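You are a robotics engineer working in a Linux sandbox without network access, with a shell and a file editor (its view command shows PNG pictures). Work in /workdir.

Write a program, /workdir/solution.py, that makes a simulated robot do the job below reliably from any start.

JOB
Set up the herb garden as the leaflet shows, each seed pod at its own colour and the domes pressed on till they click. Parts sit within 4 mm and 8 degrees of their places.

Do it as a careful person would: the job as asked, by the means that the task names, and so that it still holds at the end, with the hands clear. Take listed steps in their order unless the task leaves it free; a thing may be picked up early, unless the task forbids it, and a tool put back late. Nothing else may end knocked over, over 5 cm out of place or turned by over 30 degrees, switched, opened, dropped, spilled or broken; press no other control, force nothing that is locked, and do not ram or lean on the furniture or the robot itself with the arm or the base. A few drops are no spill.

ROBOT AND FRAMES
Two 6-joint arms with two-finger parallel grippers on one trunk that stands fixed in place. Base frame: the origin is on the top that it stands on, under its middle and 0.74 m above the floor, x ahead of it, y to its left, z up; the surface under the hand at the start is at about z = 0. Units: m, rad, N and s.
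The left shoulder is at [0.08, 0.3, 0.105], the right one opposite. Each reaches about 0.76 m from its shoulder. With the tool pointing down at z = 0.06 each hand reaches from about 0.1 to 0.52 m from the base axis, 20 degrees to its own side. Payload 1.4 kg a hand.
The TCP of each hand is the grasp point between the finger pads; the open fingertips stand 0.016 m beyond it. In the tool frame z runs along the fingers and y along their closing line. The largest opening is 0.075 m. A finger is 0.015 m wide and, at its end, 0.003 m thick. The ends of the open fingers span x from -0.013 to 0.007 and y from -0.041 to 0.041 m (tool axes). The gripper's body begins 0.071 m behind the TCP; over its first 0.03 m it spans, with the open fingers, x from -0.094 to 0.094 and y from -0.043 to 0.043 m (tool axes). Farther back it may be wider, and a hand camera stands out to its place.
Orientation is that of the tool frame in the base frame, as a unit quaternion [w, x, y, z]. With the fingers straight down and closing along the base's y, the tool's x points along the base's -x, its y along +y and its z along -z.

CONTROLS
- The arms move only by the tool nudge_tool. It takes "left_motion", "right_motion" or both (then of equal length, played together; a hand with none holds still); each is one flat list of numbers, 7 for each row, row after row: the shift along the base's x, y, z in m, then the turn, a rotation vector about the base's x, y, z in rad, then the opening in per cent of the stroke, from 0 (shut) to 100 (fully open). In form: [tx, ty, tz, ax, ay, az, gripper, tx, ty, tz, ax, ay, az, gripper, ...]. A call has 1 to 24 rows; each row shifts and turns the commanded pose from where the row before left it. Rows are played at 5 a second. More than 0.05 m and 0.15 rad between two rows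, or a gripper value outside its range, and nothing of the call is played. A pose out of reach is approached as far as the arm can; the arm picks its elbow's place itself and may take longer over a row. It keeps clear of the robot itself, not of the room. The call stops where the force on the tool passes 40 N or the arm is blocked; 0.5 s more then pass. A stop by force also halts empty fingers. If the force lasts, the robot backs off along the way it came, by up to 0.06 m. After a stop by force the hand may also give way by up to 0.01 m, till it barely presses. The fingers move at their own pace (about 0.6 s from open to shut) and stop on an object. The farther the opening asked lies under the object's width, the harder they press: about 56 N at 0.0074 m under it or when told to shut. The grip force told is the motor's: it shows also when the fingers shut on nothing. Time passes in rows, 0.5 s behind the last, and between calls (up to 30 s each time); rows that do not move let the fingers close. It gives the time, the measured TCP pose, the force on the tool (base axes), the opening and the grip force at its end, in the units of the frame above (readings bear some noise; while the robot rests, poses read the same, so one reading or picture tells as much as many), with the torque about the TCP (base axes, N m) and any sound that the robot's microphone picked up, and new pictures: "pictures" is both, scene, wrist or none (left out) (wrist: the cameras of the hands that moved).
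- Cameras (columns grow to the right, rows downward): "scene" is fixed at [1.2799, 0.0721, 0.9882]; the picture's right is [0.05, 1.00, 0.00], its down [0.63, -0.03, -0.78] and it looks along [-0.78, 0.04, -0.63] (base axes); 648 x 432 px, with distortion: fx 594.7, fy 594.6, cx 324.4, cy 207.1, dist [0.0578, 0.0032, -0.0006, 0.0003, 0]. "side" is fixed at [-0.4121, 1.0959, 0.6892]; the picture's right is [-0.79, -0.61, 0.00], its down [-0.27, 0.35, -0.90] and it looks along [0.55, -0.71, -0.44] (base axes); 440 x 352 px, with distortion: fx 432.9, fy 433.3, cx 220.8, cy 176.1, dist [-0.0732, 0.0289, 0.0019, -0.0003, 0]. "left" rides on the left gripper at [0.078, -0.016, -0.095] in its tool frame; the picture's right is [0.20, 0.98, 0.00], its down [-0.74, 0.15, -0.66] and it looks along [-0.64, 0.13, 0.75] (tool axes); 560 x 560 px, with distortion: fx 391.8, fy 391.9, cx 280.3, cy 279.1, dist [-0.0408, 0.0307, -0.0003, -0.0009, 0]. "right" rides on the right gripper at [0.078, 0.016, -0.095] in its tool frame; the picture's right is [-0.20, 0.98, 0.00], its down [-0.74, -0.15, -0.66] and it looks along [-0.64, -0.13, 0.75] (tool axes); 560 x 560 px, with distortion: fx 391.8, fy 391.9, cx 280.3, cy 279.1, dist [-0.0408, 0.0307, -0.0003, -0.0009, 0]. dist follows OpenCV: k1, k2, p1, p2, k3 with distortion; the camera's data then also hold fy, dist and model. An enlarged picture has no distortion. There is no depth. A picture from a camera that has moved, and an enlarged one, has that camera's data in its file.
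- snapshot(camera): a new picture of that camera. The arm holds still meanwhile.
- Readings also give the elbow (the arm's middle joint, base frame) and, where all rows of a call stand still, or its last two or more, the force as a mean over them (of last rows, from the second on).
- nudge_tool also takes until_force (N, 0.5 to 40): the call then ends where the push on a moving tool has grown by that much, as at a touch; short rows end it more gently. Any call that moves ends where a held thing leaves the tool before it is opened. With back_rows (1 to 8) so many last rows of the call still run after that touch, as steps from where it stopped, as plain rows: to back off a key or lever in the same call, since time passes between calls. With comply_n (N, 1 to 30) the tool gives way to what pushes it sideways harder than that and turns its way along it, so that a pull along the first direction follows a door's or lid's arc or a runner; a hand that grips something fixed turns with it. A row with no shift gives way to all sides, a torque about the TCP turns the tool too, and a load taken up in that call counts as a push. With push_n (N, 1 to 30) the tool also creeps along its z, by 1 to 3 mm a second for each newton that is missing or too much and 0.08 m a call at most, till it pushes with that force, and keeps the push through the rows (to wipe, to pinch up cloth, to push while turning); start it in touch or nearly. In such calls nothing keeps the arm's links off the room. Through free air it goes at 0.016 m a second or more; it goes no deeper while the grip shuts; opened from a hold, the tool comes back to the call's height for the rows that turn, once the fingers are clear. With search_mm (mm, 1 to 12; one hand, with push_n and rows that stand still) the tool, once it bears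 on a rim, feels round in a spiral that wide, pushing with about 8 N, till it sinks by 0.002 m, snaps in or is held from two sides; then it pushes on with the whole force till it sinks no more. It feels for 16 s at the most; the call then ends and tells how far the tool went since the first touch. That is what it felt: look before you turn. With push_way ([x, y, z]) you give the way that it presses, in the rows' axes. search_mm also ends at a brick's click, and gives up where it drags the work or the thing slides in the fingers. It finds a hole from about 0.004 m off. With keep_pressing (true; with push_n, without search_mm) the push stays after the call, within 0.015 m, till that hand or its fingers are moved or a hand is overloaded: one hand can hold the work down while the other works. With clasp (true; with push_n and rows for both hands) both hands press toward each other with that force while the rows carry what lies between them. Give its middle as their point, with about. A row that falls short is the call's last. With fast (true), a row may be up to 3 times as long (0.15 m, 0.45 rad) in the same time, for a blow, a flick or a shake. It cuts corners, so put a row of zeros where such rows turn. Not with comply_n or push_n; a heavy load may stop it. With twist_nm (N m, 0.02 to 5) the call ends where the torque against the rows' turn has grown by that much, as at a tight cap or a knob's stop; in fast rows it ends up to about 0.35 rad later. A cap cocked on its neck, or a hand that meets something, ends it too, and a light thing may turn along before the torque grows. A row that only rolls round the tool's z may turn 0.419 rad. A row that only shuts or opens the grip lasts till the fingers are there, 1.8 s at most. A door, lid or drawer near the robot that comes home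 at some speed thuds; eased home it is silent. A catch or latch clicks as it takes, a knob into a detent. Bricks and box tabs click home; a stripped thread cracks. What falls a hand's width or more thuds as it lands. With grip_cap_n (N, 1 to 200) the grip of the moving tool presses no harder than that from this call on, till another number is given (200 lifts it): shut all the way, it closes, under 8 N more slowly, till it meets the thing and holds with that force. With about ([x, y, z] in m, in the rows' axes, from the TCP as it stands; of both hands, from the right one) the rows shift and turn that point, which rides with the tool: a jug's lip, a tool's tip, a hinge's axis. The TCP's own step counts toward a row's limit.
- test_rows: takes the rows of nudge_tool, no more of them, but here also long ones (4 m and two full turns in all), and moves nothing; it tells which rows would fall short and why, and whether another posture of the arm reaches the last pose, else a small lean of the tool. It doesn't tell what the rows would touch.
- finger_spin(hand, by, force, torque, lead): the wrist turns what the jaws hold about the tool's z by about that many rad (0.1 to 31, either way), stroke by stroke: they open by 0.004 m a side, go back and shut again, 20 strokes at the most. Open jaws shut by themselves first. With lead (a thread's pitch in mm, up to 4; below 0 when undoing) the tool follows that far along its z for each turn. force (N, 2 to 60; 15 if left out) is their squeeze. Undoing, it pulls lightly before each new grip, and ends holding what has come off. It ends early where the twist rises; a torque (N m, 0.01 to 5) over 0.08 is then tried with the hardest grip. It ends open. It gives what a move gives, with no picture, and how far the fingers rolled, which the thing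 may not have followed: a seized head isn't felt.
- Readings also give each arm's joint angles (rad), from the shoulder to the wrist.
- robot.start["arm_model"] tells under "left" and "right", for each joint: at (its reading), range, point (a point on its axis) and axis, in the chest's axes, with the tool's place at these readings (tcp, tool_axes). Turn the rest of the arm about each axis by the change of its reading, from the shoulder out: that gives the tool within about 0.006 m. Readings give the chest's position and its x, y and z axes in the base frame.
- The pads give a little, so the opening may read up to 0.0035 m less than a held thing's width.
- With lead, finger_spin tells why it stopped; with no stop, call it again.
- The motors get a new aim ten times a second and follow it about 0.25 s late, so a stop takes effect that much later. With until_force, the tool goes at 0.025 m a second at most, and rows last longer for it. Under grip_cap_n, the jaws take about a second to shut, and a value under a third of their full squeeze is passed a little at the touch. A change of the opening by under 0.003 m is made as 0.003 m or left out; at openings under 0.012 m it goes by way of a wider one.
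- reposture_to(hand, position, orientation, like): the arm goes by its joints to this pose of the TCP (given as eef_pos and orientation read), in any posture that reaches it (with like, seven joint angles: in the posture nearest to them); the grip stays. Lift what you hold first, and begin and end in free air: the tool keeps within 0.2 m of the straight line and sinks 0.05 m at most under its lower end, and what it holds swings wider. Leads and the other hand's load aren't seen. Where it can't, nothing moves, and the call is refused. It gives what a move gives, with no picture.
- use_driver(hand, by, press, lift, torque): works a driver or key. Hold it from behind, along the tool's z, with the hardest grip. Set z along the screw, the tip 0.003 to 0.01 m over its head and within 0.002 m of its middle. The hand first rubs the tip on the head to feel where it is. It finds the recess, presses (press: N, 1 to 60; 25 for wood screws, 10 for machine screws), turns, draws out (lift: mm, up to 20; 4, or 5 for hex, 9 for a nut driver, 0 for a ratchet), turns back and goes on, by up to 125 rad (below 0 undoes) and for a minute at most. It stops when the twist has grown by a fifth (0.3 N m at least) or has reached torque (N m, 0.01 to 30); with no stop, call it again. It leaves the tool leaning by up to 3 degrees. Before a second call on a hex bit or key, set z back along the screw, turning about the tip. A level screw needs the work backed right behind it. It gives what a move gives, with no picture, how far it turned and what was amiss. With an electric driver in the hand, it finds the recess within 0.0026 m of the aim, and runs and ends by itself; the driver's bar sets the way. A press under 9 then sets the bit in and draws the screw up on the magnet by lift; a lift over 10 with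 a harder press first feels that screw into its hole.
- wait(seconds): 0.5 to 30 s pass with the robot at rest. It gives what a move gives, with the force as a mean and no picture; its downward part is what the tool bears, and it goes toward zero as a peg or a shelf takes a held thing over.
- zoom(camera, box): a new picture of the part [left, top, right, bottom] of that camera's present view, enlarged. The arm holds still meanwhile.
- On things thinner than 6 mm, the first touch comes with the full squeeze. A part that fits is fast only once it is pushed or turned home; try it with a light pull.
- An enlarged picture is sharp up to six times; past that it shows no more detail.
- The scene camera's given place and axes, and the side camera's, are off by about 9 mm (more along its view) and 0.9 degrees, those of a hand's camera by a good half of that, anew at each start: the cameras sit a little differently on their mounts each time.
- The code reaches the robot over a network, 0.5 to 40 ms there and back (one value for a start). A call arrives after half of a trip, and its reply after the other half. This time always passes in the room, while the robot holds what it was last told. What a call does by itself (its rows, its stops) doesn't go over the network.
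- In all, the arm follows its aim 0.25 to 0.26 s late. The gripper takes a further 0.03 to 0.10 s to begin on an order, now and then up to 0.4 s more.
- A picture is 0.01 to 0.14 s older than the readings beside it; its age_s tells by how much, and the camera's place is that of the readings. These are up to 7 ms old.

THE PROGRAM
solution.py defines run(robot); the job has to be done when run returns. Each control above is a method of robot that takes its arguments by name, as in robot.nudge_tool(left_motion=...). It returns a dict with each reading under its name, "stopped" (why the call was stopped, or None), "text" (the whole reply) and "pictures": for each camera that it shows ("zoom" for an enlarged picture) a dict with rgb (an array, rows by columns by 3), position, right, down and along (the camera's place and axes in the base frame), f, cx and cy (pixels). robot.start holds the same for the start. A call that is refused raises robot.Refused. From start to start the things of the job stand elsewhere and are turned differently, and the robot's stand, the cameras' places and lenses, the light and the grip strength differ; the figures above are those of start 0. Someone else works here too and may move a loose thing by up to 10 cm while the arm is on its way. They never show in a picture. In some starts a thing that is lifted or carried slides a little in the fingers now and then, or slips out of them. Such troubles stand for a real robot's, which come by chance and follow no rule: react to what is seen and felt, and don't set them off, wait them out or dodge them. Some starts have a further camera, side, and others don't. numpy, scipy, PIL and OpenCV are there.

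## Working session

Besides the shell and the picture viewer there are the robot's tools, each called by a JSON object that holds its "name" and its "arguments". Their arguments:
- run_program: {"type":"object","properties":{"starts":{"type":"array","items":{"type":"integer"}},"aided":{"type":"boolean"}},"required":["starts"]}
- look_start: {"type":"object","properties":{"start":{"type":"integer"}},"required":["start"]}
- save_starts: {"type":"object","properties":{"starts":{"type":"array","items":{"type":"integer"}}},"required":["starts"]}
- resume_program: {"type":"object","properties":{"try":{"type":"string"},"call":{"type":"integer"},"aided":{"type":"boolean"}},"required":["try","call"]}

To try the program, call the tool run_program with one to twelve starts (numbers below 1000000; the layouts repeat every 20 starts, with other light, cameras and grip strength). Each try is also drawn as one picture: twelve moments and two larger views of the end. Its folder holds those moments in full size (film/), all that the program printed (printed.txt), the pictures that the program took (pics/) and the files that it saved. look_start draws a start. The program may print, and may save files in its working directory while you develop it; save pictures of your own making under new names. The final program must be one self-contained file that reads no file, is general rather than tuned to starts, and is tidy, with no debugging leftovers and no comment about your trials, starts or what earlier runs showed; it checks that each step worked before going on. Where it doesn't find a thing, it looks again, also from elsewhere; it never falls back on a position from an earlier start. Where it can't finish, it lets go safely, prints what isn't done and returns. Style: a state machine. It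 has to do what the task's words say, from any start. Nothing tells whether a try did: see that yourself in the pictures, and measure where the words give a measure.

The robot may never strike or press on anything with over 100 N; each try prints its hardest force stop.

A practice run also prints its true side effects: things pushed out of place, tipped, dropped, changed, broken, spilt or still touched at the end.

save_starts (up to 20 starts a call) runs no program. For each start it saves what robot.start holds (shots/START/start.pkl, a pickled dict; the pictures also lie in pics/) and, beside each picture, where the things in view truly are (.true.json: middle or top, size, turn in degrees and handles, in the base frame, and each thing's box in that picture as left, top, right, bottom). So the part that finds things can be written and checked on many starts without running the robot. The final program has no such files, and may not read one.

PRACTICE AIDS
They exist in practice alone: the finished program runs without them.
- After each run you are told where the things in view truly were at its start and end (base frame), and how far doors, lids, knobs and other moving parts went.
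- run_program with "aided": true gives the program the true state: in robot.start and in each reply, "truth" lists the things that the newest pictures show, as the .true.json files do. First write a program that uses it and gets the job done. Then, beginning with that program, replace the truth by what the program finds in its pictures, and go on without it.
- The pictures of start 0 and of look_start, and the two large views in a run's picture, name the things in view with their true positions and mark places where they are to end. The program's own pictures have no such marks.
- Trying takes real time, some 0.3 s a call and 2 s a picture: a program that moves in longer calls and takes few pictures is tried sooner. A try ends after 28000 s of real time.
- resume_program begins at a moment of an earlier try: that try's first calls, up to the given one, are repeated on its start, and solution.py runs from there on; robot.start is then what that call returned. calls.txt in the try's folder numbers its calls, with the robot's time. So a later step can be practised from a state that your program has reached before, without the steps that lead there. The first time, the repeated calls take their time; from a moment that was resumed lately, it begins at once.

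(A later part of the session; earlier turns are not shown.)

```bash
cd /workdir; cat src/g_world.py
```

```text
# ----------------------------------------------------------------------------------------------
# Finding the things and keeping them in sight.

SURVEY_FLOOR = 0.16
WORK_AREA = np.array([0.12, -0.42, -2 * MM]), np.array([0.56, 0.7, 20 * MM])
# Where the left hand's camera looks, as x, y and roll; the right one mirrors it.
OUTLOOKS = ((0.33, 0.5, 60), (0.36, 0.3, 0), (0.28, 0.11, -90), (0.38, 0, -30), (0.24, -0.17, -30))
WATCH_ROLL, WATCH_SLANT = 60 * DEG, 40 * DEG


class World:
    def __init__(self, robot):
        self.belief = Filter()
        self.rig = Rig(robot, self.belief)
        self.everything = [Thing(kind, spec.shape, Frame(self.belief, None, self.belief.add(np.eye(4), np.zeros(6))))
                           for kind, spec in KINDS.items() for _ in range(spec.count)]
        self.tank = next(thing for thing in self.everything if thing.kind == "tank")
        self.label_votes = np.zeros((len(POT_HOLES), len(POD_COLOURS)))
        self.mirages = []    # kinds and places of what seemed a thing and was none
        self.bounds = ()     # two corners of where things have been seen on the table

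    @property
    def things(self):
        """The things whose places are known."""
        lost = [thing.frame for thing in self.everything if not thing.found]
        return [thing for thing in self.everything if not any(thing.frame.hangs_on(frame) for frame in lost)]

    def on_tank(self, thing):
        return thing.frame.hangs_on(self.tank.frame)

    def lose(self, thing):
        thing.frame.hang_on(None)
        thing.found = False

    def taken(self):
        return Solids([(thing.frame.pose(), thing.shape) for thing in self.things])

    def note_bounds(self):
        points = [point for thing in self.things if thing.frame.parent is None for point in thing.points()]
        if points:
            self.bounds = np.min([*self.bounds, *points], axis=0), np.max([*self.bounds, *points], axis=0)

    def room(self, arm, without=None, floor=20 * MM, alone=True):
        """The room that an arm has; alone, that is, once the other one is parked."""
        other = self.rig.other(arm)
        moving = [arm.hand] + ([without.frame] if without else [])
        things = [thing for thing in self.things if not any(thing.frame.hangs_on(frame) for frame in moving)]
        return Room(arm, things, other.placed_shapes(parking(other) if alone else other.joints), self.bounds or WORK_AREA, floor)

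    def travel(self, arm, goal, **options):
        """Goes along a route; where a leg falls short, it makes up for that before the next one."""
        if margin(goal) < 0:
            raise Blocked
        legs = self.room(arm, alone=False, **options).route(goal)
        for leg in legs:
            self.rig.sweep(arm, *leg)
            if leg is not legs[-1] and np.linalg.norm((arm.hand.pose() - arm.tool_at(leg[-1]))[:3, 3]) > 8 * MM:
                self.rig.sweep(arm, leg[-1])

    def rise(self, arm, height):
        self.rig.sweep(arm, *self.room(arm).climb(arm.joints, height))

    def park(self, arm, **options):
        if not parked(arm):
            self.travel(arm, parking(arm), **options)

    def watch(self, arm, point):
        """Points an arm's camera at a place from the side, for as long as the other arm works there."""
        q = self.room(arm, floor=0.1, alone=False).lookout(point, 0.25, WATCH_ROLL * arm.side, WATCH_SLANT)
        if q is not None:
            self.travel(arm, q)
            for each in self.rig.arms:
                self.belief.loosen(each.chain.link, np.full(6, 0.3 * DEG))

    def fit(self, view, things=None):
        things = self.things if things is None else things
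        return Fit(self.belief, view, things, [thing for thing in self.things if thing not in things])

    def observe(self, view, *wanted):
        """Fits all things to a view. Wanted ones that fit poorly are also sought somewhat farther off."""
        before = self.belief.state()
        fit = self.fit(view)
        for thing, scale in itertools.product(wanted, (1, 2.2)):
            spec = KINDS[thing.kind]
            if fit.share(thing) and fit.support(thing) < spec.convincing:
                first = self.belief.state()
                self.belief.restore(before)
                held = any(thing.frame.parent is arm.hand for arm in self.rig.arms)
                self.belief.loosen(thing.frame.link, scale * spec.doubt(held, thing.frame.parent is None))
                loosened, second = self.belief.state(), self.fit(view)
                if second.support(thing) > max(fit.support(thing) + 0.08, 0.9 * spec.convincing):
                    fit, before = second, loosened
                else:
                    self.belief.restore(first)
        for thing, sight in fit.seen.items():
            if thing.kind == "deck":
                self.read_labels(sight)
        return fit

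    def read_labels(self, sight):
        layers = DIRECTIONS + np.array([COLOUR_NAMES.index(colour) for colour in POD_COLOURS])
        for spot, pixel in zip(sight.spots_shown, sight.pixels[len(sight.shown):]):
            if sight.thing.shape.colours[spot] == "label":
                hole = np.abs(np.array(POT_HOLES)[:, 1] * MM - sight.thing.shape.spots[spot, 1]).argmin()
                self.label_votes[hole] += sight.view.evidence(layers, pixel, 1.0)

    def label_colours(self):
        """The colours of the deck's labels, hole by hole."""
        votes = self.label_votes / np.maximum(self.label_votes.sum(1, keepdims=True), 1)
        return [POD_COLOURS[k] for k in linear_sum_assignment(-votes)[1]]

    def calibrate(self, arm):
        """Finds from the fingers in its picture how the hand's camera sits and what colour cast it has."""
        view = self.rig.view(arm)
        Fit(self.belief, view, [Thing("gripper", gripper_shape(arm.width), arm.hand)])
        grey = np.median(view.rgb[2::4, 2::4][view.covered], axis=0) + 1
        arm.balance = GRIPPER_GREY * grey.mean() / grey

    @contextlib.contextmanager
    def glance(self, arm, point, distance, roll, floor=SURVEY_FLOOR):
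        """Points the hand's camera at a place and gives a list with the view, which is empty if it can't get there."""
        q, views = self.room(arm, floor=floor).lookout(point, distance, roll), []
        if q is not None:
            self.park(self.rig.other(arm), floor=floor)
            self.travel(arm, q, floor=floor)
            views.append(self.rig.view(arm, keep=True))
        try:
            yield views
        finally:
            for view in views:
                self.belief.remove(view.camera.parent.link)

    def outlooks(self):
        return [(arm, np.array([x, y * arm.side, 0.03]), 0.36, roll * arm.side * DEG)
                for arm in self.rig.arms for x, y, roll in OUTLOOKS if y * arm.side > WORK_AREA[0][1]]

    def survey(self):
        """Looks the table over from above with both hands and finds what things these views show."""
        for arm in self.rig.arms:
            self.rise(arm, 0.22)
            self.rig.sweep(arm, parking(arm))
            self.calibrate(arm)
        with contextlib.ExitStack() as glances:
            views = [view for outlook in self.outlooks() for view in glances.enter_context(self.glance(*outlook))]
            for kind in KINDS:
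                self.discover(kind, views)

    def search(self, enough, near, hints, fallen):
        """Looks for the missing things, first around a place and then everywhere, until enough are found.

        hints are rows of a thing, a frame and a pose in it where that thing may well be.
        Things of the fallen kinds are also sought lying down."""
        tops = [thing.points()[:, 2].max() for thing in self.everything if self.on_tank(thing) and not self.tank.found]
        floor = max([SURVEY_FLOOR] + tops)
        arms = sorted(self.rig.arms, key=lambda arm: np.linalg.norm(arm.foot.pose()[:3, 3] - near) + 0.2 * bool(arm.held))
        outlooks = [(arm, near, 0.3, RANDOM.choice((-60, 0, 60)) * DEG) for arm in (arms[0], *arms)]
        outlooks += sorted(self.outlooks(), key=lambda outlook: np.linalg.norm(outlook[1] - near))
        for outlook in outlooks:
            with self.glance(*outlook, floor) as views:
                for view in views:
                    self.review(view)
                    self.follow_up(hints, view)
                new = [thing for kind in KINDS for thing in self.discover(kind, views)]
                new += [thing for kind in fallen for thing in self.discover(kind, views, fallen=True)]
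            for thing in new:
                self.confirm(thing, (outlook[0], self.rig.other(outlook[0])), floor)
            if views and enough():
                return
        self.mirages.clear()

    def follow_up(self, hints, view):
        for thing, parent, local in hints:
            middle = apply((parent.pose() if parent else np.eye(4)) @ local, thing.shape.extent()[0])
            if not thing.found and self.free_for(thing, middle):
                self.adopt(thing, parent, local, view, [view])

    def inspect(self, thing, arms, floor=0.1):
        """How well a look from a new side, by the first arm that gets one, bears a thing out; None if there is none."""
        for arm in arms:
            distance, roll = 0.16 + 1.5 * thing.shape.extent()[1], RANDOM.choice((-60, 60)) * DEG
            with self.glance(arm, thing.middle(), distance, roll, floor) as views:
                for fit in [self.observe(view, thing) for view in views]:
                    if fit.share(thing) > 0.2:
                        return fit.support(thing)
        return None

    def confirm(self, thing, arms, floor):
        """Forgets a thing that one view has shown if a view from elsewhere does not bear it out."""
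        middle, support = thing.middle(), self.inspect(thing, arms, floor)
        if support is not None and support < 0.8 * KINDS[thing.kind].convincing:
            self.mirages.append((thing.kind, middle))
            self.lose(thing)
            thing.frame.put(None, np.eye(4), np.zeros(6))

    def free_for(self, thing, middle):
        """Whether no other thing of its kind is known to be at this place."""
        return all(np.linalg.norm(other.middle() - middle) > 20 * MM for other in self.things if other.kind == thing.kind)

    def review(self, view):
        """Gives up the loose things that a view should show plainly and does not."""
        fit = self.observe(view)
        for thing in fit.missed:
            if thing.frame.parent is None and fit.share(thing) > 0.5:
                self.lose(thing)

    def discover(self, kind, views, fallen=False):
        """Scans views for the missing things of a kind. Takes up and returns those that all the views bear out."""
        spec, taken = KINDS[kind], self.taken()
        missing = [thing for thing in self.everything if thing.kind == kind and not thing.found]
        candidates, new = [], []
        for view, (rest, low, high) in itertools.product(views, self.haunts(kind, fallen) if missing else ()):
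            scan = Scan(spec.shape, view, rest, spec.headings if abs(rest[2, 2]) > 0.99 else 2 * np.pi)
            candidates += [(score, inverse(view.camera.pose()) @ place, view, rest, (low[2] + high[2]) / 2)
                           for score, place in scan.best(low, high, taken, 2 + len(missing))]
        for _, seen, view, *resting in sorted(candidates, key=lambda item: -item[0])[:6 + 3 * len(missing)]:
            middle = apply(view.camera.pose() @ seen, spec.shape.extent()[0])
            refuted = any(other == kind and np.linalg.norm(place - middle) < 12 * MM for other, place in self.mirages)
            if len(new) < len(missing) and not refuted and self.taken().distance(middle[None])[0] > 4 * MM:
                if self.adopt(missing[len(new)], view.camera, seen, view, views, resting):
                    new.append(missing[len(new)])
        return new

    def haunts(self, kind, fallen):
        """Rows of an attitude in which a kind of thing may rest and two corners of where it may do so."""
        spec, (low, high) = KINDS[kind], np.array(WORK_AREA)
        if spec.large:
            low[2] = high[2] = 0 if kind == "tank" else 12 * MM
        if not fallen:
            return [(np.eye(4), low, high)]
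        rows = [(rest, low, high) for rest in spec.rests()]
        for deck in self.things:
            if deck.kind == "deck" and self.on_tank(deck) and not spec.large:
                corners = deck.points().min(0), deck.points().max(0)
                corners[0][2], corners[1][2] = deck.frame.pose()[2, 3] + np.array([2, 12]) * MM
                rows += [(rest, *corners) for rest in (np.eye(4), *spec.rests())]
        return rows

    def adopt(self, thing, parent, local, first, views, resting=None):
        """Takes a thing up at a pose in some frame, if a first view and then the others bear that out.

        resting is its attitude and the height of what it rests on."""
        belief, spec, frame, before = self.belief, KINDS[thing.kind], thing.frame, self.belief.state()
        frame.put(parent, local, spread(7 if resting else 3, (3, 3, 4 if spec.headings else 0.1)))
        frame.hang_on(None)
        if resting:
            rest, height = resting
            place = frame.pose() @ inverse(rest)
            level = pose((*place[:2, 3], height), rot(Z, heading(place))) @ rest
            tilt = 0.4 if rest[2, 2] > 0.99 else 3
            frame.pin(None, level, spread((99, 99, 0.5 if thing is self.tank else 7), (tilt, tilt, 99)), rest)
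        thing.found, evidence = True, []
        for view in sorted(views, key=lambda view: view is not first):
            fit = self.fit(view, [thing])
            if view is first and fit.support(thing) < spec.convincing:
                break
            evidence.append(fit.share(thing) * np.array([1, fit.support(thing), fit.tint(thing)]))
        share, support, tint = sum(evidence, np.zeros(3))
        thing.found = share > 0.35 and support > 0.7 * spec.convincing * share and tint > 0.2 * share
        if not thing.found:
            belief.restore(before)
        return thing.found
```

```bash
cd /workdir; cat src/e_arm.py; cat src/f_plan.py
```

```text
# ----------------------------------------------------------------------------------------------
# The arms.

HAND_TRANSIENT = spread(0.7, 0.22)
FRICTION_LAG = np.array([0.3, 0.9, 0.5, 0.4, 0.42, 0.42]) * DEG
STIFFNESS = np.array([95, 95, 95, 25, 25, 25])    # N m per rad
FULL_WIDTH = 75 * MM
WIND_UP = 10 * MM


class Trouble(Exception):
    """Something has not gone as planned."""


class Slipped(Trouble):
    """The held part has left the fingers."""


class Blocked(Trouble):
    """The arm was stopped, or cannot get where it should go."""


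class Unseen(Trouble):
    """A thing is not where it was."""


def camera_pose(picture):
    u, _, v = np.linalg.svd(np.column_stack([picture["right"], picture["down"], picture["along"]]))
    return pose(picture["position"], u @ v)


def camera_mount(side):
    return camera_pose({"position": (0.078, -0.016 * side, -0.095), "right": (0.2016 * side, 0.9795, 0),
                        "down": (-0.7393, 0.1522 * side, -0.6559), "along": (-0.6425, 0.1322 * side, 0.7548)})


class Arm:
    """An arm's frames in the filter, and its motion in joint readings."""

    def __init__(self, name, belief, reply):
        self.name, self.side, self.belief = name, SIDES[name], belief

        def link(parent, value, sigma):
            return Frame(belief, parent, belief.add(value, sigma))

        self.foot = link(None, foot(self.side), spread((6, 6, 4), 0.7))
        offsets = belief.add(np.zeros(6), np.array([1, 1.5, 1.5, 2.5, 2.5, 2.5]) * DEG)
        self.chain = JointFrame(belief, self.foot, offsets, self.side, np.zeros(6))
        self.flange = link(self.chain, np.eye(4), spread(1.5, 0.5))
        self.hand = link(self.flange, np.eye(4), HAND_TRANSIENT)
        self.camera = link(self.hand, camera_mount(self.side), spread((3.2, 3.2, 5.5), 0.25))
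        self.balance = np.ones(3)
        self.chain.joints = np.delete(reply[name + "_joint angles"], 2)
        self.read(reply)
        self.opening, self.held, self.least_width = FULL_WIDTH, None, 0.0
        self.command, self.way = self.joints, np.zeros(6)

    @property
    def joints(self):
        return self.chain.joints

    def read(self, reply):
        """Takes the readings over; the tool's position refines the coarsely rounded joint angles."""
        q = np.delete(reply[self.name + "_joint angles"], 2)
        slopes = tool_slopes(self.side, q)
        miss = reply[self.name + "_eef_pos"] - (foot(self.side) @ forward(self.side, q)[0])[:3, 3]
        q = q + slopes.T @ np.linalg.solve(slopes @ slopes.T + 0.1 * np.eye(3), miss)
        moved = np.abs(q - self.joints).max()
        if moved > 0.15 * DEG:
            keep = 0.9 * np.exp(-moved / (25 * DEG))
            self.hand.link.value = exp(keep * log(self.hand.link.value))
            self.belief.loosen(self.hand.link, HAND_TRANSIENT * np.sqrt(1 - keep ** 2), keep)
        self.chain.joints = q
        self.width, self.force = reply[self.name + "_width"], np.array(reply[self.name + "_wrist_force"])

    def tool_at(self, q):
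        """Where the tool truly is at these readings."""
        return self.foot.pose() @ forward(self.side, q + self.chain.link.value)[0] @ self.tool_error()

    def tool_error(self):
        return self.flange.link.value @ self.hand.link.value

    def joints_for(self, tool):
        """The readings at which the tool truly is at this pose, or None."""
        q = backward(self.side, inverse(self.foot.pose()) @ tool @ inverse(self.tool_error()))
        return None if q is None else q - self.chain.link.value

    def placed_shapes(self, q, whole=True):
        """The solids of the hand at these readings and, if the whole arm is wanted, of its links and camera."""
        hand = self.tool_at(q)
        placed = [(hand, gripper_shape(self.width))]
        if whole:
            links, corners = Shape(), np.vstack([np.eye(3), -np.eye(3)])
            points = forward(self.side, q + self.chain.link.value)[1][:5] / MM
            for start, end in zip(points, points[1:]):
                links.solid(np.vstack([start + 62 * corners, end + 62 * corners]))
            rod = apply(inverse(self.foot.pose()) @ hand, np.array([(86, -18 * self.side, -104), (0, 0, -140)]) * MM) / MM
            links.solid(np.vstack([rod[0] + 25 * corners, rod[1] + 10 * corners]))
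            placed.append((self.foot.pose(), links))
        return placed

    def balls(self, q, opening):
        """Centres and radii of balls that cover the hand and forearm at these readings, and the hand's gap to the upper arm."""
        centres, radii = hand_balls(self.side, round(opening, 3))
        centres = apply(self.tool_at(q), centres)
        shoulder, elbow, wrist = apply(self.foot.pose(), forward(self.side, q + self.chain.link.value)[1][1:4])
        along = np.clip((centres - shoulder) @ (elbow - shoulder) / UPPER_ARM ** 2, -0.4, 1)
        gap = (np.linalg.norm(centres - shoulder - along[:, None] * (elbow - shoulder), axis=1) - radii).min() - 44 * MM
        links = [wrist + (elbow - wrist) * share for share in (0, 0.3, 0.6)]
        return np.vstack([centres, links]), np.r_[radii, [45 * MM] * 3], gap


@functools.lru_cache(maxsize=None)
def hand_balls(side, opening):
    half = opening / MM / 2
    finger = [(4, 1.7, 14.7, 2.2), (-5.5, 1.7, 12.5, 2.2), *((x, 2.7, 3, 3) for x in (4, -5, -14)),
              *((x, 4, -11, 4.5) for x in (3, -7, -16, -25)), *((x, 7, -27, 8) for x in (-1, -18, -35)),
              *((x, 11, -45, 12) for x in (-5, -27, -50))]
    balls = [(x, g * (half + y), z, r) for x, y, z, r in finger for g in (1, -1)]
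    balls += [(x, g * (half + 20), -72, 22) for x in (-70, -38, -6) for g in (-1, -0.33, 0.33, 1)]
    balls += [(-44, 0, -120, 42), (-44, 0, -175, 45), (86, -18 * side, -104, 21), (45, -10 * side, -122, 14)]
    balls = np.array(balls) * MM
    return balls[:, :3], balls[:, 3]


class Rig:
    """The robot's controls: moves that allow for the joints' friction, and pictures."""

    def __init__(self, robot, belief):
        self.robot, self.belief = robot, belief
        self.arms = [Arm(name, belief, robot.start) for name in SIDES]
        self.reply, self.clicks = robot.start, 0

    def other(self, arm):
        return self.arms[1 - self.arms.index(arm)]

    def call(self, control, **arguments):
        try:
            reply = getattr(self.robot, control)(**arguments)
        except self.robot.Refused as refusal:
            for arm in self.arms:
                arm.command = arm.joints
            raise Blocked from refusal
        self.clicks += any(sound in str(reply.get("heard")) for sound in ("snap", "click"))
        return reply

    def send(self, arm, commands, **options):
        """Sends joint commands as the rows of one call. Returns whether they were all played."""
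        rows, before = [], forward(arm.side, arm.command)[0]
        for arm.command in commands:
            after = forward(arm.side, arm.command)[0]
            rows += [*(after - before)[:3, 3], *rotvec(after[:3, :3] @ before[:3, :3].T), 100 * arm.opening / FULL_WIDTH]
            before = after
        self.reply = self.call("nudge_tool", **{arm.name + "_motion": [float(v) for v in rows]}, **options)
        for each in self.arms:
            each.read(self.reply)
        if self.reply["stopped"]:
            arm.command, arm.way = arm.joints, np.zeros(6)
        return not self.reply["stopped"]

    def play(self, arm, commands, **options):
        """Plays any number of joint commands and minds the held part. Returns False where an expected touch ends them."""
        commands = [q for a, b in zip([arm.command, *commands], commands) for q in joint_path(arm.side, a, b, 0.045, 0.135)]
        played = all(self.send(arm, commands[k:k + 24], **options) for k in range(0, len(commands), 24))
        if arm.held and not played:
            self.send(arm, [arm.command] * 4)
        if arm.held and arm.width < arm.least_width:
            raise Slipped
        if not played and not {"until_force", "push_n"} & set(options):
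            raise Blocked
        return played

    def follow(self, arm, path, **options):
        """Leads the joint readings along a path; each command lies ahead by the friction's lag.

        Rows are relative, so in free air the next ones also make up for what is left of the way."""
        commands, before, run = [], arm.joints, np.zeros(6)
        for q in path:
            way = np.where(np.abs(q - before) > 0.02 * DEG, np.sign(q - before), arm.way)
            run = np.where(way == arm.way, run, 0) + np.abs(q - before)
            arm.way, before = way, q
            commands.append(q + way * FRICTION_LAG)
        played = self.play(arm, commands + commands[-1:], **options)
        if "until_force" not in options:
            left = path[-1] - arm.joints
            arm.command = arm.command - left + np.clip(left, -DEG, DEG) * np.where(run > 0.3 * DEG, 0.2, 0.6)
        return played

    def sweep(self, arm, *stops):
        """Moves by the joints through some waypoints, easing in and out."""
        path = [arm.joints]
        for stop in stops:
            path += joint_path(arm.side, path[-1], stop, 0.0044, 0.015)
        count = len(path) // 5 + 2
        shares = (1 - np.cos(np.pi * np.arange(1, count + 1) / count)) / 2
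        self.follow(arm, [path[round(share * (len(path) - 1))] for share in shares])

    def glide(self, arm, tool, step=8 * MM, **options):
        """Moves the tool along a straight line, as far as the arm reaches."""
        start = arm.hand.pose()
        travel, turn = (tool - start)[:3, 3], rotvec(tool[:3, :3] @ start[:3, :3].T)
        count = int(max(np.linalg.norm(travel) / step, np.linalg.norm(turn) / 0.06)) + 1
        path = [arm.joints_for(pose(start[:3, 3] + travel * k / count, rot(unit(turn), np.linalg.norm(turn) * k / count) @ start[:3, :3]))
                for k in range(1, count + 1)]
        path = list(itertools.takewhile(lambda q: margin(q) > 0.015, path))
        if path:
            self.follow(arm, path, **options)

    def settle(self, arm, tool, onward, point, tolerance):
        """Brings a point that rides with the tool to its goal, with the joints wound up for going onward."""
        goal, ahead = (arm.joints_for(pose(onward * length) @ tool) for length in (0, WIND_UP))
        if min(margin(goal), margin(ahead)) < 0:
            raise Blocked
        back = goal - np.where(ahead > goal, 1, -1) * np.maximum(np.abs(ahead - goal), 0.45 * DEG)
        back = np.clip(back, JOINTS_LOW + 0.01, JOINTS_HIGH - 0.01)
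        for _ in range(4):
            self.follow(arm, joint_path(arm.side, arm.joints, back, 0.008, 0.05) + [back, (back + goal) / 2, goal, goal])
            miss = apply(arm.hand.pose(), point) - apply(tool, point)
            if np.linalg.norm(np.cross(miss, onward)) < tolerance and abs(miss @ onward) < 2 * MM:
                break
            if np.linalg.norm(miss) > 4 * MM and np.linalg.norm(arm.force) > 16:
                raise Blocked

    def withdraw(self, arm, tool):
        """Glides to a pose, and once more if the arm falls short of it."""
        for _ in range(2):
            if np.linalg.norm((tool - arm.hand.pose())[:3, 3]) > 5 * MM:
                self.glide(arm, tool)

    def lower(self, arm, tool):
        """Glides down to a pose or until something bears the tool; a stop that friction alone has made doesn't count."""
        for _ in range(3):
            self.glide(arm, tool, step=4 * MM, until_force=12)
            if not self.reply["stopped"] or arm.force[2] > 7:
                break

    def press(self, arm, force):
        """Pushes down with a force, which stays until it is eased."""
        self.play(arm, [arm.command] * 12, push_n=force, push_way=[0.0, 0.0, -1.0])
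        arm.command = arm.joints
        self.belief.loosen(arm.hand.link, HAND_TRANSIENT)

    def ease(self, arm):
        """Takes the downward push off the soft joints."""
        for _ in range(3):
            give = arm.force[2] * (tool_slopes(arm.side, arm.joints)[2] ** 2 / STIFFNESS).sum()
            sunk = backward(arm.side, raised(forward(arm.side, arm.joints)[0], -min(give, 40 * MM)))
            if arm.force[2] < 4 or sunk is None:
                break
            arm.command = sunk
            self.play(arm, [(sunk + arm.joints) / 2, arm.joints, arm.joints])
        arm.command, arm.way = arm.joints, np.zeros(6)

    def open_to(self, arm, opening, force=None):
        """Moves the fingers. That shakes the joints free of their friction, so the commands first give up their lead."""
        if arm.way.any():
            arm.way = np.zeros(6)
            self.play(arm, [arm.joints])
        arm.opening = float(np.clip(opening, 0, FULL_WIDTH))
        options = {"grip_cap_n": force} if force else {}
        self.play(arm, [arm.command] * (5 if force else 2), **options)

    def view(self, arm, keep=False):
        """A new picture from a hand's camera. A kept view stays valid after the arm moves."""
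        picture, camera = self.call("snapshot", camera=arm.name)["pictures"][arm.name], arm.camera
        if keep:
            chain = JointFrame(self.belief, arm.foot, arm.chain.link, arm.side, arm.joints)
            hand = Frame(self.belief, Frame(self.belief, chain, arm.flange.link), self.belief.add(np.eye(4), HAND_TRANSIENT))
            camera = Frame(self.belief, hand, arm.camera.link)
        solids = Solids([placed for each in self.arms for placed in each.placed_shapes(each.joints, each is not arm)])
        return View(picture, camera, arm.balance, solids)


def joint_path(side, start, goal, step, turn):
    """Even steps of the joints, none of which shifts or turns the tool by much more than is given."""
    tools = [forward(side, start + (goal - start) * k / 6)[0] for k in range(7)]
    size = max(max(np.linalg.norm((b - a)[:3, 3]) / step, np.linalg.norm(rotvec(b[:3, :3] @ a[:3, :3].T)) / turn)
               for a, b in zip(tools, tools[1:]))
    count = int(6 * size) + 1
    return [start + (goal - start) * k / count for k in range(1, count + 1)]


# ----------------------------------------------------------------------------------------------
# Where the arms may go.

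PAD = np.array([-1.5, 0, 12]) * MM    # the middle of the pads, in tool axes
FINGERTIP = np.array([5.95, 0, 16.9]) * MM
STANDOFF = 40 * MM
LIFT = 22 * MM
PLAY = 14 * MM       # by which the fingers open wider than a part


class Room:
    """The space that is free for one arm: clear of the things, the table, the other arm and what may stand around."""

    def __init__(self, arm, things, other_shapes, bounds, floor):
        self.arm, self.bounds, self.floor = arm, bounds, floor
        self.solids = Solids([(thing.frame.pose(), thing.shape) for thing in things])
        self.other = Solids(other_shapes)
        self.load = np.zeros((0, 3))
        if arm.held:
            self.load = apply(inverse(arm.hand.pose()) @ arm.held.frame.pose(), arm.held.shape.points())

    def clearance(self, q, opening, loaded=False):
        centres, radii, own_gap = self.arm.balls(q, opening)
        if loaded:
            centres = np.vstack([centres, apply(self.arm.tool_at(q), self.load)])
            radii = np.r_[radii, np.zeros(len(self.load))]
        # The leaflet leans behind the parts, other things may lie beside them, and a mast stands between the arms.
        (x, y, z), (low, high) = centres.T, self.bounds
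        behind = high[0] + 0.05 + 0.35 * z - x
        beside = np.maximum(np.minimum(y - low[1], high[1] - y) + 0.11, z - 0.1)
        gaps = [self.solids.distance(centres), self.other.distance(centres) - 15 * MM, z - self.floor, behind, beside, np.hypot(x, y) - 0.06]
        return min((np.min(gaps, axis=0) - radii).min(), 2 * own_gap)

    def climb(self, q, height):
        """Waypoints that lift the tool to a height: straight up while the arm reaches, then tilting and drawing in."""
        tool, path, effort = self.arm.tool_at(q), [q], 0
        out = unit((tool - self.arm.foot.pose())[:3, 3] * [1, 1, 0])
        lifts = list(np.arange(height - tool[2, 3], 0, -20 * MM))
        while lifts and effort < 30:
            place = tool[:3, 3] + Z * lifts[-1] - out * effort * 3 * MM
            lifted = self.arm.joints_for(pose(place, rot(np.cross(out, Z), effort * 1.5 * DEG) @ tool[:3, :3]))
            if margin(lifted) > 0.05:
                path.append(lifted)
                lifts.pop()
            else:
                effort += 1
        return path

    def route(self, goal):
        """The legs of a way up, across and down to a goal, at the height that is clearest for its length."""
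        arm, options = self.arm, []
        opening = max(arm.opening, arm.width)
        for height in (0, 0.12, 0.15, 0.175, 0.2, 0.23, 0.26, 0.3, 0.34):
            up, down = self.climb(arm.joints, height), self.climb(goal, height)[::-1]
            stops = up + down
            gaps = np.array([self.clearance(q, opening, True) for a, b in zip(stops, stops[1:])
                             for q in joint_path(arm.side, a, b, 0.012, 0.07)])
            cost = (np.maximum(1 - gaps / (30 * MM), 0) ** 3 + 0.003).sum()
            options.append((cost, height, [leg for leg in (up[1:], down[:1], down[1:]) if leg]))
        return min(options)[2]

    def lookout(self, point, distance, roll, slant=0.0):
        """Joints from which the hand's camera has a point in the free half of its picture, or None."""
        arm, options = self.arm, []
        toward = point - arm.foot.pose()[:3, 3]
        grid = itertools.product((-20, 0, 20), range(0, 51, 5), range(-90, 91, 30), (0.7, 0.85, 1, 1.2, 1.4, 1.7))
        for turn, tilt, spin, scale in grid:
            rotation = pointing(np.arctan2(toward[1], toward[0]) + turn * DEG, tilt * DEG) @ rot(Z, spin * DEG)
            tool = pose(rotation=rotation)
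            tool[:3, 3] = point - apply(tool @ arm.camera.link.value, unit((0, -0.33, 1)) * distance * scale)
            q = arm.joints_for(tool)
            if margin(q) > 0.08 and np.linalg.norm((tool - arm.foot.pose())[:2, 3]) > 0.14:
                cost = abs(turn) / 80 + abs(tilt - slant / DEG) / 25 + abs(spin - roll / DEG) / 60 + 2 * abs(np.log(scale))
                options.append((cost, len(options), q))
        return next((q for *_, q in sorted(options) if self.clearance(q, FULL_WIDTH, True) > 20 * MM), None)

    def effort(self, tool, opening, rise):
        """How awkward it is to work at a pose, to back off from it and to rise from it; inf where it can't be done."""
        joints = [self.arm.joints_for(place) for place in (tool, raised(tool, rise), backed(tool, STANDOFF))]
        slack = min(margin(q) for q in joints)
        if slack < 0.06:
            return np.inf
        gap = min(self.clearance(q, opening) for q in joints)
        if gap < 1 * MM:
            return np.inf
        return 0.06 / min(slack, 0.4) + 6 * MM / min(gap, 12 * MM) + 0.25 * abs(joints[0][5]) + 0.5 * abs(joints[0][4] - np.pi / 2)


def backed(tool, distance):
    return tool @ pose(-distance * Z)


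def parking(arm):
    out = 35 * DEG * arm.side
    return backward(arm.side, pose(rot(Z, out) @ (0.24, 0, 0.25), pointing(out, 25 * DEG)))


def parked(arm):
    return np.abs(arm.joints - parking(arm)).max() < 5 * DEG


@dataclass
class Plan:
    cost: float
    arm: Arm
    grip: Grip
    tool: np.ndarray    # the tool in the part's frame
    goal: np.ndarray    # where the part is to go
    hover: float


def plan_transfer(rooms, spec, start, goal, hover, whim=0.0):
    """The easiest way for one of the arms to take a part at its start and bring it to its goal, or None.

    whim blurs the costs, so that a second attempt need not repeat the first."""
    best, itself = None, Solids([(np.eye(4), spec.shape)])
    for tilt, grip, room in itertools.product(np.arange(0, 76, 5) * DEG, spec.grips, rooms):
        base, opening = tilt / (20 * DEG), grip.width * MM + PLAY
        if best and best.cost < base + 1.5:
            break
        middle = np.array(grip.point) * MM + Z * ((FINGERTIP - PAD) @ (np.sin(tilt), 0, np.cos(tilt)))
        tools = [pose(middle, pointing(azimuth * DEG, tilt)) @ pose(-PAD) for azimuth in grip.azimuths]
        centres, radii = hand_balls(room.arm.side, opening)
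        takes = [room.effort(start @ tool, opening, LIFT) if (itself.distance(apply(tool, centres)) > radii).all() else np.inf
                 for tool in tools]
        if min(takes) == np.inf:
            continue
        puts = [room.effort(goal @ tool, opening, hover) for tool in tools]
        takes, puts = (costs + whim * RANDOM.random(len(tools)) for costs in (takes, puts))
        for i, j in itertools.product(range(len(tools)), repeat=2):
            turn = (grip.azimuths[j] - grip.azimuths[i]) * DEG
            cost = base + takes[i] + puts[j]
            if cost < (best.cost if best else np.inf) and spec.turnable(turn):
                best = Plan(cost, room.arm, grip, tools[i], goal @ pose(rotation=rot(Z, turn)), hover)
    return best


def plan_press(rooms, point):
    """The arm and the tool's rotation, as upright as may be, for pressing a point with the shut fingertips."""
    options = []
    for room, tilt, azimuth in itertools.product(rooms, np.arange(-10, 61, 5) * DEG, np.arange(-90, 91, 15) * DEG):
        rotation = pointing(azimuth, tilt)
        cost = room.effort(pose(point + 10 * MM * Z, rotation) @ pose(-FINGERTIP), 0.0, 15 * MM)
        options.append((cost + abs(tilt + 5 * DEG) / (10 * DEG), len(options), room.arm, rotation))
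    return min(options)[2:]


def plan_staging(rooms, spec, start, goal, spots):
    """The first leg of a way by one of some flat spots, where the part is set down turned and taken anew, or None."""
    best, middle = None, apply(start, np.array(spec.grips[0].point) * MM)
    lowest = apply(start, spec.shape.points())[:, 2].min()
    for spot, turn in itertools.product(spots, np.arange(-180, 180, 30) * DEG):
        stage = pose(spot) @ pose(rotation=rot(Z, turn)) @ pose(-np.r_[middle[:2], lowest]) @ start
        if rooms[0].solids.distance(apply(stage, spec.shape.points())).min() < 8 * MM:
            continue
        second = plan_transfer(rooms, spec, stage, goal, spec.hover * MM)
        first = second and plan_transfer(rooms, spec, start, stage, LIFT)
        if first and (best is None or first.cost + second.cost + abs(turn) < best[0]):
            best = first.cost + second.cost + abs(turn), first
```

```bash
cd /workdir; cat src/b_shapes.py
```

```text
# ----------------------------------------------------------------------------------------------
# Shapes, in millimetres: x runs from front to back, y along the garden, z up from the underside.

POD_COLOURS = ("green", "purple", "yellow", "pink")
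POT_HOLES = [(-16, y) for y in (96, 32, -32, -96)]
GAUGE_HOLE, CRADLE, SOCKET = (31, -85), (28.5, 64.2), (71.6, 0)
LABEL_X = -46.6
TRAY_DEPTH = 12 * MM


class Shape:
    """The edges that pictures show of a thing, spots of known colour, and convex solids."""

    def __init__(self, clear=False):
        self.clear = clear
        self.edges = np.zeros((0, 15))    # centre, tangent, both faces' normals, rounding, two weights
        self.flanks = np.zeros((0, 8))    # axis x, y, radius, z, normal r, z, side, weight
        self.spots = np.zeros((0, 6))     # point, normal
        self.colours = []
        self.solids = []                  # each a list of planes

    def edge(self, points, tangents, a, b, rounding, weight, crease):
        """weight counts where the edge is an outline, crease times as much where both faces show."""
        count = len(points)
        tangents, a, b = (np.broadcast_to(v, (count, 3)) for v in (tangents, a, b))
        centres = points - rounding * (a + b) / (1 + a[0] @ b[0])
        extras = np.tile([rounding * MM, weight, weight * crease], (count, 1))
        self.edges = np.vstack([self.edges, np.hstack([centres * MM, tangents, a, b, extras])])

    def line(self, p, q, count, a=Z, b=None, rounding=0.0, weight=1.0, crease=1.0):
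        p, q = np.array(p, float), np.array(q, float)
        points = p + (q - p) * (np.arange(count)[:, None] + 0.5) / count
        self.edge(points, unit(q - p), unit(a), unit(a if b is None else b), rounding, weight, crease)

    def frame(self, corners, counts, normal=Z, weight=1.0):
        for p, q, count in zip(corners, corners[1:] + corners[:1], counts * 2):
            self.line(p, q, count, normal, weight=weight)

    def rectangle(self, at, half, z, counts, weight=1.0):
        signs = ((1, 1), (-1, 1), (-1, -1), (1, -1))
        self.frame([(at[0] + i * half[0], at[1] + j * half[1], z) for i, j in signs], counts, Z, weight)

    def ring(self, radius, z, count, at=(0, 0), a=(0, 1), b=None, weight=1.0, crease=1.0):
        """a and b are the faces' normals as (outward, upward)."""
        angles = np.arange(count) * 2 * np.pi / count
        out = np.column_stack([np.cos(angles), np.sin(angles), np.zeros(count)])
        a, b = (out * n[0] + Z * n[1] for n in (unit(a), unit(a if b is None else b)))
        self.edge(out * radius + [*at, z], np.cross(Z, out), a, b, 0.0, weight, crease)

    def spot(self, colour, points, normal=Z):
        points = np.array(points, float)
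        self.spots = np.vstack([self.spots, np.hstack([points * MM, np.broadcast_to(normal, points.shape)])])
        self.colours += [colour] * len(points)

    def band(self, colour, radius, z, at=(0, 0), on_top=False):
        out = np.array([rot(Z, k * np.pi / 3) @ X for k in range(6)])
        self.spot(colour, out * radius + [*at, z], Z if on_top else out)

    def solid(self, points):
        planes = ConvexHull(np.array(points, float) * MM).equations
        self.solids.append(np.unique(planes.round(7), axis=0))

    def block(self, low, high):
        self.solid(list(itertools.product(*zip(low, high))))

    def cone(self, r0, z0, r1, z1, at=(0, 0)):
        self.solid([rot(Z, k * np.pi / 6) @ X * r + [*at, z] for k in range(12) for r, z in ((r0, z0), (r1, z1))])

    def box(self, low, high, counts, rounding=0.0, corner=None, crease=0.5, foot=True, hollow=False):
        """A box with its edges; corner is the rounding of the upright ones."""
        ends, corner = np.array([low, high], float), rounding if corner is None else corner
        if not hollow:
            self.block(*(ends + 0.3 * np.array([[1], [-1]]) * [max(rounding, corner), max(rounding, corner), rounding]))
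        for i, u, v in itertools.product(range(3), (0, 1), (0, 1)):
            j, k = (i + 1) % 3, (i + 2) % 3
            p, inset = np.zeros(3), rounding if i == 2 else corner
            p[i], p[j], p[k] = ends[0, i] + inset, ends[u, j], ends[v, k]
            q = p.copy()
            q[i] = ends[1, i] - inset
            if counts[i] and (i == 2 or foot or p[2] > low[2]):
                self.line(p, q, counts[i], np.eye(3)[j] * (2 * u - 1), np.eye(3)[k] * (2 * v - 1),
                          corner if i == 2 else rounding, crease=crease)

    def lathe(self, profile, count, at=(0, 0)):
        """A round thing from rows of radius, height and the weight of the ring there."""
        profile = np.array(profile, float)
        steps = np.diff(profile[:, :2], axis=0)
        normals = unit(steps[:, ::-1] * [1, -1])
        for (r, z, weight), a, b in zip(profile[1:-1], normals, normals[1:]):
            if weight:
                self.ring(r, z, count, at, a, b, weight)
        for start, step, normal in zip(profile, steps, normals):
            samples = round(np.linalg.norm(step) / 5) if normal[0] > 0.2 else 0
            for k, side in itertools.product(range(samples), (1, -1)):
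                place = np.r_[at, start[:2] + step * (k + 0.5) / samples] * MM
                self.flanks = np.vstack([self.flanks, [*place, *normal, side, 1.0]])

    def outline(self, eye):
        """Points, tangents and weights of the edges as seen from an eye, or from each of many."""
        eye = eye[..., None, :]
        centre, tangent, a, b = (self.edges[:, k:k + 3] for k in (0, 3, 6, 9))
        sight, between = unit(eye - centre), unit(a + b)
        sees_a, sees_b = (sight * a).sum(-1) > 0.03, (sight * b).sum(-1) > 0.03
        grazing = unit(np.cross(tangent, sight))
        grazing *= np.sign((grazing * between).sum(-1, keepdims=True))
        points = centre + self.edges[:, 12:13] * np.where((sees_a & sees_b)[..., None], between, grazing)
        weights = np.where(sees_a & sees_b, self.edges[:, 14], (sees_a | sees_b) * self.edges[:, 13])
        x, y, r, z, out, up, side, weight = self.flanks.T
        dx, dy = eye[..., 0] - x, eye[..., 1] - y
        cosine = (r - up * (eye[..., 2] - z) / out) / np.maximum(np.hypot(dx, dy), 1e-9)
        angle = np.arctan2(dy, dx) + side * np.arccos(np.clip(cosine, -1, 1))
        c, s, zero = np.cos(angle), np.sin(angle), 0 * angle
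        return (np.concatenate([points, np.stack([x + r * c, y + r * s, z + zero], -1)], -2),
                np.concatenate([tangent + 0 * points, np.stack([-up * c, -up * s, out + zero], -1)], -2),
                np.concatenate([weights, weight * (np.abs(cosine) < 1)], -1))

    def facing(self, eye):
        return (unit(eye[..., None, :] - self.spots[:, :3]) * self.spots[:, 3:]).sum(-1) > 0.3

    def thinned(self, count):
        """The same shape with about so many of its edge points."""
        every = max(1, round((len(self.edges) + len(self.flanks)) / count))
        result = copy.copy(self)
        result.edges, result.flanks = self.edges[::every], self.flanks[::1 if every < 3 else 3]
        return result

    def points(self):
        return self.outline(X + Y)[0]

    def extent(self):
        """The middle of the shape and the radius that holds it."""
        points = self.points()
        middle = (points.min(0) + points.max(0)) / 2
        return middle, np.linalg.norm(points - middle, axis=1).max()


def tank_shape():
    s = Shape()
    w, length, rim = 57.5, 133.2, 76
    s.box((-w, -length, 0), (w, length, rim), (14, 30, 8), corner=7, crease=0, hollow=True)
    for g in (1, -1):
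        s.block((g * w, -length + 3, 0), (g * (w - 3), length - 3, rim))
        s.block((-w + 3, g * length, 0), (w - 3, g * (length - 3), rim))
        s.line((g * (w - 2.9), 8 - length, rim), (g * (w - 2.9), length - 8, rim), 20, Z, -g * X, crease=0)
        s.line((8 - w, g * (length - 2.9), rim), (w - 8, g * (length - 2.9), rim), 10, Z, -g * Y, crease=0)
        s.spot("white", [(g * w, y, z) for y in (-110, 110) for z in (20, 58)], g * X)
        s.spot("white", [(x, g * length, z) for x in (-35, 35) for z in (20, 58)], g * Y)
        s.spot("white", [(g * (w - 3), y, 60) for y in (-110, 110)], -g * X)
        s.spot("not white", [(g * (w + 22), y, 0) for y in (-110, -60, 60, 110)], unit(g * X + 0.4 * Z))
        s.spot("not white", [(x, g * (length + 22), 0) for x in (-35, 35)], unit(g * Y + 0.4 * Z))
    low, high = (SOCKET[0] - 14.1, -20.2, 0), (SOCKET[0] + 14.1, 20.2, 105)
    s.box(low, high, (6, 8, 14), 1, 3, crease=0.2)
    s.rectangle(SOCKET, (8.7, 13.7), 105, (5, 7))
    s.spot("white", [(high[0], 0, z) for z in (30, 60, 90)], X)
    s.spot("white", [(low[0], y, 92) for y in (-10, 10)], -X)
    s.frame([(-w, 54.8, 27.5), (-w, -54.8, 27.5), (-w, -54.8, 50.9), (-w, 54.8, 50.9)], (14, 4), -X)
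    s.spot("black", [(-w, y, 44) for y in (-48, -17, 17, 48)], -X)
    s.rectangle(CRADLE, (19, 25), 15, (6, 8), 0.4)
    return s


def deck_shape():
    s = Shape()
    s.box((-53, -128.5, 0), (53, 128.5, 5), (12, 26, 0), corner=2)
    for x, y in POT_HOLES:
        s.ring(17.7, 5, 20, (x, y))
        s.rectangle((LABEL_X, y), (4.8, 18.2), 5, (2, 6))
        s.spot("label", [(LABEL_X, y + d, 5) for d in (-10, 0, 10)])
        s.spot("slate", [(44, y, 5), (10, y + 16, 5)])
    s.ring(8.1, 5, 12, GAUGE_HOLE)
    s.box((18.1, -21.6, 5), (27.9, 21.6, 28), (1, 6, 4), 2, crease=0.3, foot=False)
    return s


def lamp_shape():
    s = Shape()
    s.box((-13.1, -18.2, 0), (13.1, 18.2, 34), (6, 8, 6), 0.5, 3, crease=0.3)
    s.box((-64, -14.2, 0), (-13, 14.2, 16.5), (10, 0, 0), 2.7, crease=0.2)
    s.box((-111.9, -118, 0), (-63.6, 118, 18.2), (8, 32, 2), 4.5, 3, crease=0)
    for side, k in itertools.product((1, -1), range(8)):
        s.rectangle((-87.65, 1 + side * (32.1 + 8 * k)), (12.65, 1), 18.2, (2, 1), 0.5)
    s.spot("white", [(x, y, 18.2) for x in (-105, -70) for y in (-108, -65, -20, 20, 65, 108)])
    s.spot("white", [(-55, 0, 16.5), (-40, 0, 16.5), (-25, 0, 16.5), (0, 10, 34), (0, -10, 34)])
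    s.spot("not white", [(x, y, 0) for x in (-140, -38) for y in (-100, -50, 50, 100)])
    return s


def pump_shape():
    s = Shape()
    s.box((-15, -20, 0), (15, 20, 27.5), (7, 9, 6), 1)
    s.lathe([(0, 27.5, 0), (5.9, 27.5, 1), (5.9, 54, 1), (0, 54, 0)], 12)
    s.cone(5.9, 27.5, 5.9, 54)
    s.band("blue", 5.9, 44)
    s.band("blue", 2.5, 54, on_top=True)
    s.spot("black", [(x, y, 27.5) for x in (-10, 10) for y in (-15, 15)])
    for g in (1, -1):
        s.spot("black", [(g * 15, y, 6) for y in (-14, 14)], g * X)
        s.spot("black", [(x, g * 20, 12) for x in (-9, 9)], g * Y)
    return s


def gauge_shape():
    s = Shape()
    s.lathe([(0, 0, 0), (7.8, 0, 1), (7.8, 50.2, 0), (12.4, 50.2, 1), (12.4, 65.9, 0), (10.2, 69, 1), (0, 69, 0)], 20)
    s.cone(7.8, 0, 7.8, 50.2)
    s.cone(12.4, 50.2, 12.4, 67)
    s.band("blue", 12.4, 58)
    s.band("blue", 7, 69, on_top=True)
    return s


def pot_shape():
    s = Shape()
    s.lathe([(0, 0, 0), (11.7, 0, 1), (17.2, 42.5, 0), (23.8, 42.5, 1), (23.8, 44, 0.5), (21, 44, 0.4),
             (21, 57.1, 0.6), (20.1, 58, 0), (15, 58, 0.5), (12.9, 56, 0.7), (12.9, 50, 0)], 28)
    s.cone(11.7, 0, 17.2, 42.5)
    s.cone(23.8, 42.2, 23.8, 44)
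    s.cone(21, 44, 21, 56)
    s.band("black", 18, 58, on_top=True)
    s.band("black", 21, 51)
    return s


def pod_shape(colour):
    s = Shape()
    s.lathe([(0, 0, 0), (8.5, 0, 1), (12.6, 45.5, 1), (12.6, 64, 1), (0, 64, 0)], 22)
    s.ring(4.5, 64, 10)
    s.cone(8.5, 0, 12.6, 45.5)
    s.cone(12.6, 45.5, 12.6, 64)
    s.band(colour, 12.6, 57)
    s.band(colour, 8.5, 64, on_top=True)
    return s


def dome_shape():
    s = Shape(clear=True)
    s.lathe([(0, 0, 0), (24, 0, 1), (24, 26.9, 0), (20.8, 37, 0), (12.3, 41, 0), (0, 42, 0)], 32)
    s.ring(20.9, 1.6, 32, a=(0, 1), b=(-1, 0))
    s.cone(24, 0, 24, 27)
    s.cone(24, 27, 17, 41)
    return s


def post_shape():
    s = Shape()
    s.box((-7, -12, 0), (7, 12, 145), (6, 10, 14), 1, crease=0.8)
    return s


def gripper_shape(width):
    """The fingers as their own camera sees them, and the solids of the hand, in tool axes."""
    s = Shape()
    for g in (1, -1):
        def at(x, y, z):
            return np.array([x, g * (width / MM / 2 + y), z])
        tip, tip_out, knee = at(5.95, 0, 16.9), at(5.95, 3.25, 16.9), at(-7.4, 0, 14.3)
        far, near, bend, root = at(-72, 3.3, -60), at(7.2, 2.3, -40), at(6.85, 7.5, -11.4), at(7, 22.9, -48.9)
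        s.line(knee, far, 24, -g * Y, (-0.8, 0, 0.6))
        s.line(tip, near, 16, -g * Y, (1, 0, 0.1), crease=0.3)
        s.line(tip_out, bend, 10, (1, 0, 0.1))
        s.line(bend, root, 20, (1, 0, 0.1))
        s.line(tip, tip_out, 3, (1, 0, 0.1), weight=2)
        s.line(tip + (knee - tip) * 0.4, knee, 5, -g * Y, (-0.6, 0, 0.8))
        s.solid([tip, tip_out, knee, knee + g * 3 * Y, bend, at(7, 0, -11), at(-30, 1, -11), at(-30, 7.5, -11)])
        s.solid([bend, at(7, 0, -11), at(-30, 1, -11), at(-30, 7.5, -11), far, root, at(7, 2, -60), at(-72, 30, -60)])
    s.block((-90, -width / MM / 2 - 40, -90), (14, width / MM / 2 + 40, -50))
    s.block((-85, -40, -260), (-5, 40, -90))
    return s


@dataclass
class Grip:
    point: tuple                                  # of the part: between the pads, level with the fingertips
    width: float
    azimuths: tuple = tuple(range(0, 360, 15))    # in the part's frame, toward which the fingers may tilt


@dataclass
class Kind:
    """What there is to know about a kind of part, in millimetres, degrees and newtons."""
    shape: Shape
    convincing: float         # the share of its outline that a good fit bears out, at the least
    grips: tuple = ()
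    squeeze: float = 0.0
    depth: float = 0.0        # how far it sinks into its seat
    hover: float = 0.0        # how high over its seat it arrives
    push: float = 0.0
    top: tuple = ()           # where a fingertip may press it home
    tumbles: tuple = ()       # rotation vectors of the attitudes in which it may lie after a fall
    headings: float = 0.0     # the turn after which it looks the same again; 0 for a round thing
    reversible: bool = False
    snug: bool = False        # whether it tends to catch on the rim of its seat
    hides_seat: bool = False  # from the camera of the hand that holds it
    clicks: bool = False
    count: int = 1
    large: bool = False
    flat: bool = False        # whether it waits on a flat top rather than in a hole

    def turnable(self, turn):
        """Whether it fits its seat just as well when turned by this much."""
        return not self.headings or turn == 0 or (self.reversible and abs(np.sin(turn)) < 0.01)

    def doubt(self, held, on_table):
        """How far it may have slid or been shifted and still be followed."""
        if self.large:
            return spread((5, 5, 3 if held else 1), (0.3, 0.3, 3) if on_table else 3)
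        return spread((4, 4, 4 if held else 1.5), (5, 5, 5 if self.headings else 0.1))

    def rests(self):
        """Its poses when it has tumbled, with its middle over the origin of a level top."""
        turned = [exp(np.r_[0, 0, 0, tumble] * DEG) @ pose(-self.shape.extent()[0]) for tumble in self.tumbles]
        return [raised(turn, -apply(turn, self.shape.points())[:, 2].min()) for turn in turned]


KINDS = {
    **{colour + " pod": Kind(pod_shape(colour), 0.55, (Grip((0, 0, 56), 25.2),), squeeze=7, depth=48, hover=65, push=4,
                             top=(0, 0, 64), tumbles=((0, 85, 0),)) for colour in POD_COLOURS},
    "gauge": Kind(gauge_shape(), 0.5, (Grip((0, 0, 55), 24.8),), squeeze=10, depth=50.2, hover=68, push=6,
                  top=(0, 0, 69), tumbles=((0, 85, 0),)),
    "pump": Kind(pump_shape(), 0.5, (Grip((0, 0, 36), 11.8),), squeeze=20, depth=8.5, hover=85, push=8,
                 top=(0, 0, 54), tumbles=((0, 90, 0), (90, 0, 0)), headings=np.pi, flat=True),
    "pot": Kind(pot_shape(), 0.42, (Grip((0, 0, 48.5), 42),), squeeze=7, depth=42.5, hover=60, push=4,
                top=(-18, 0, 58), tumbles=((0, 74, 0), (0, 180, 0)), count=4),
    "tank": Kind(tank_shape(), 0.5, headings=2 * np.pi, large=True, flat=True),
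    "deck": Kind(deck_shape(), 0.5, (Grip((23, 0, 9.5), 9.8, (90, 270)),), squeeze=40, depth=9, hover=48, push=8,
                 top=(5, 0, 5), headings=2 * np.pi, large=True, flat=True),
    "lamp": Kind(lamp_shape(), 0.5, (Grip((-45, 0, 3.5), 28.8, (0, 180)),), squeeze=40, depth=18.5, hover=38, push=10,
                 top=(0, 0, 34), headings=2 * np.pi, hides_seat=True, large=True, flat=True),
    "dome": Kind(dome_shape(), 0.62, (Grip((0, 0, 9), 48),), squeeze=10, depth=12, hover=40, push=5,
                 top=(0, 0, 42), tumbles=((0, 180, 0), (0, 90, 0)), snug=True, clicks=True, count=4, flat=True),
    "post": Kind(post_shape(), 0.5, tuple(Grip((0, 0, height), width, azimuths) for height in (58, 77)
                                          for width, azimuths in ((24, (0, 180)), (14, (90, 270)))),
                 squeeze=25, depth=40, hover=58, push=10, top=(0, 0, 145), tumbles=((0, 90, 0), (90, 0, 0)),
                 headings=np.pi, reversible=True),
}
```

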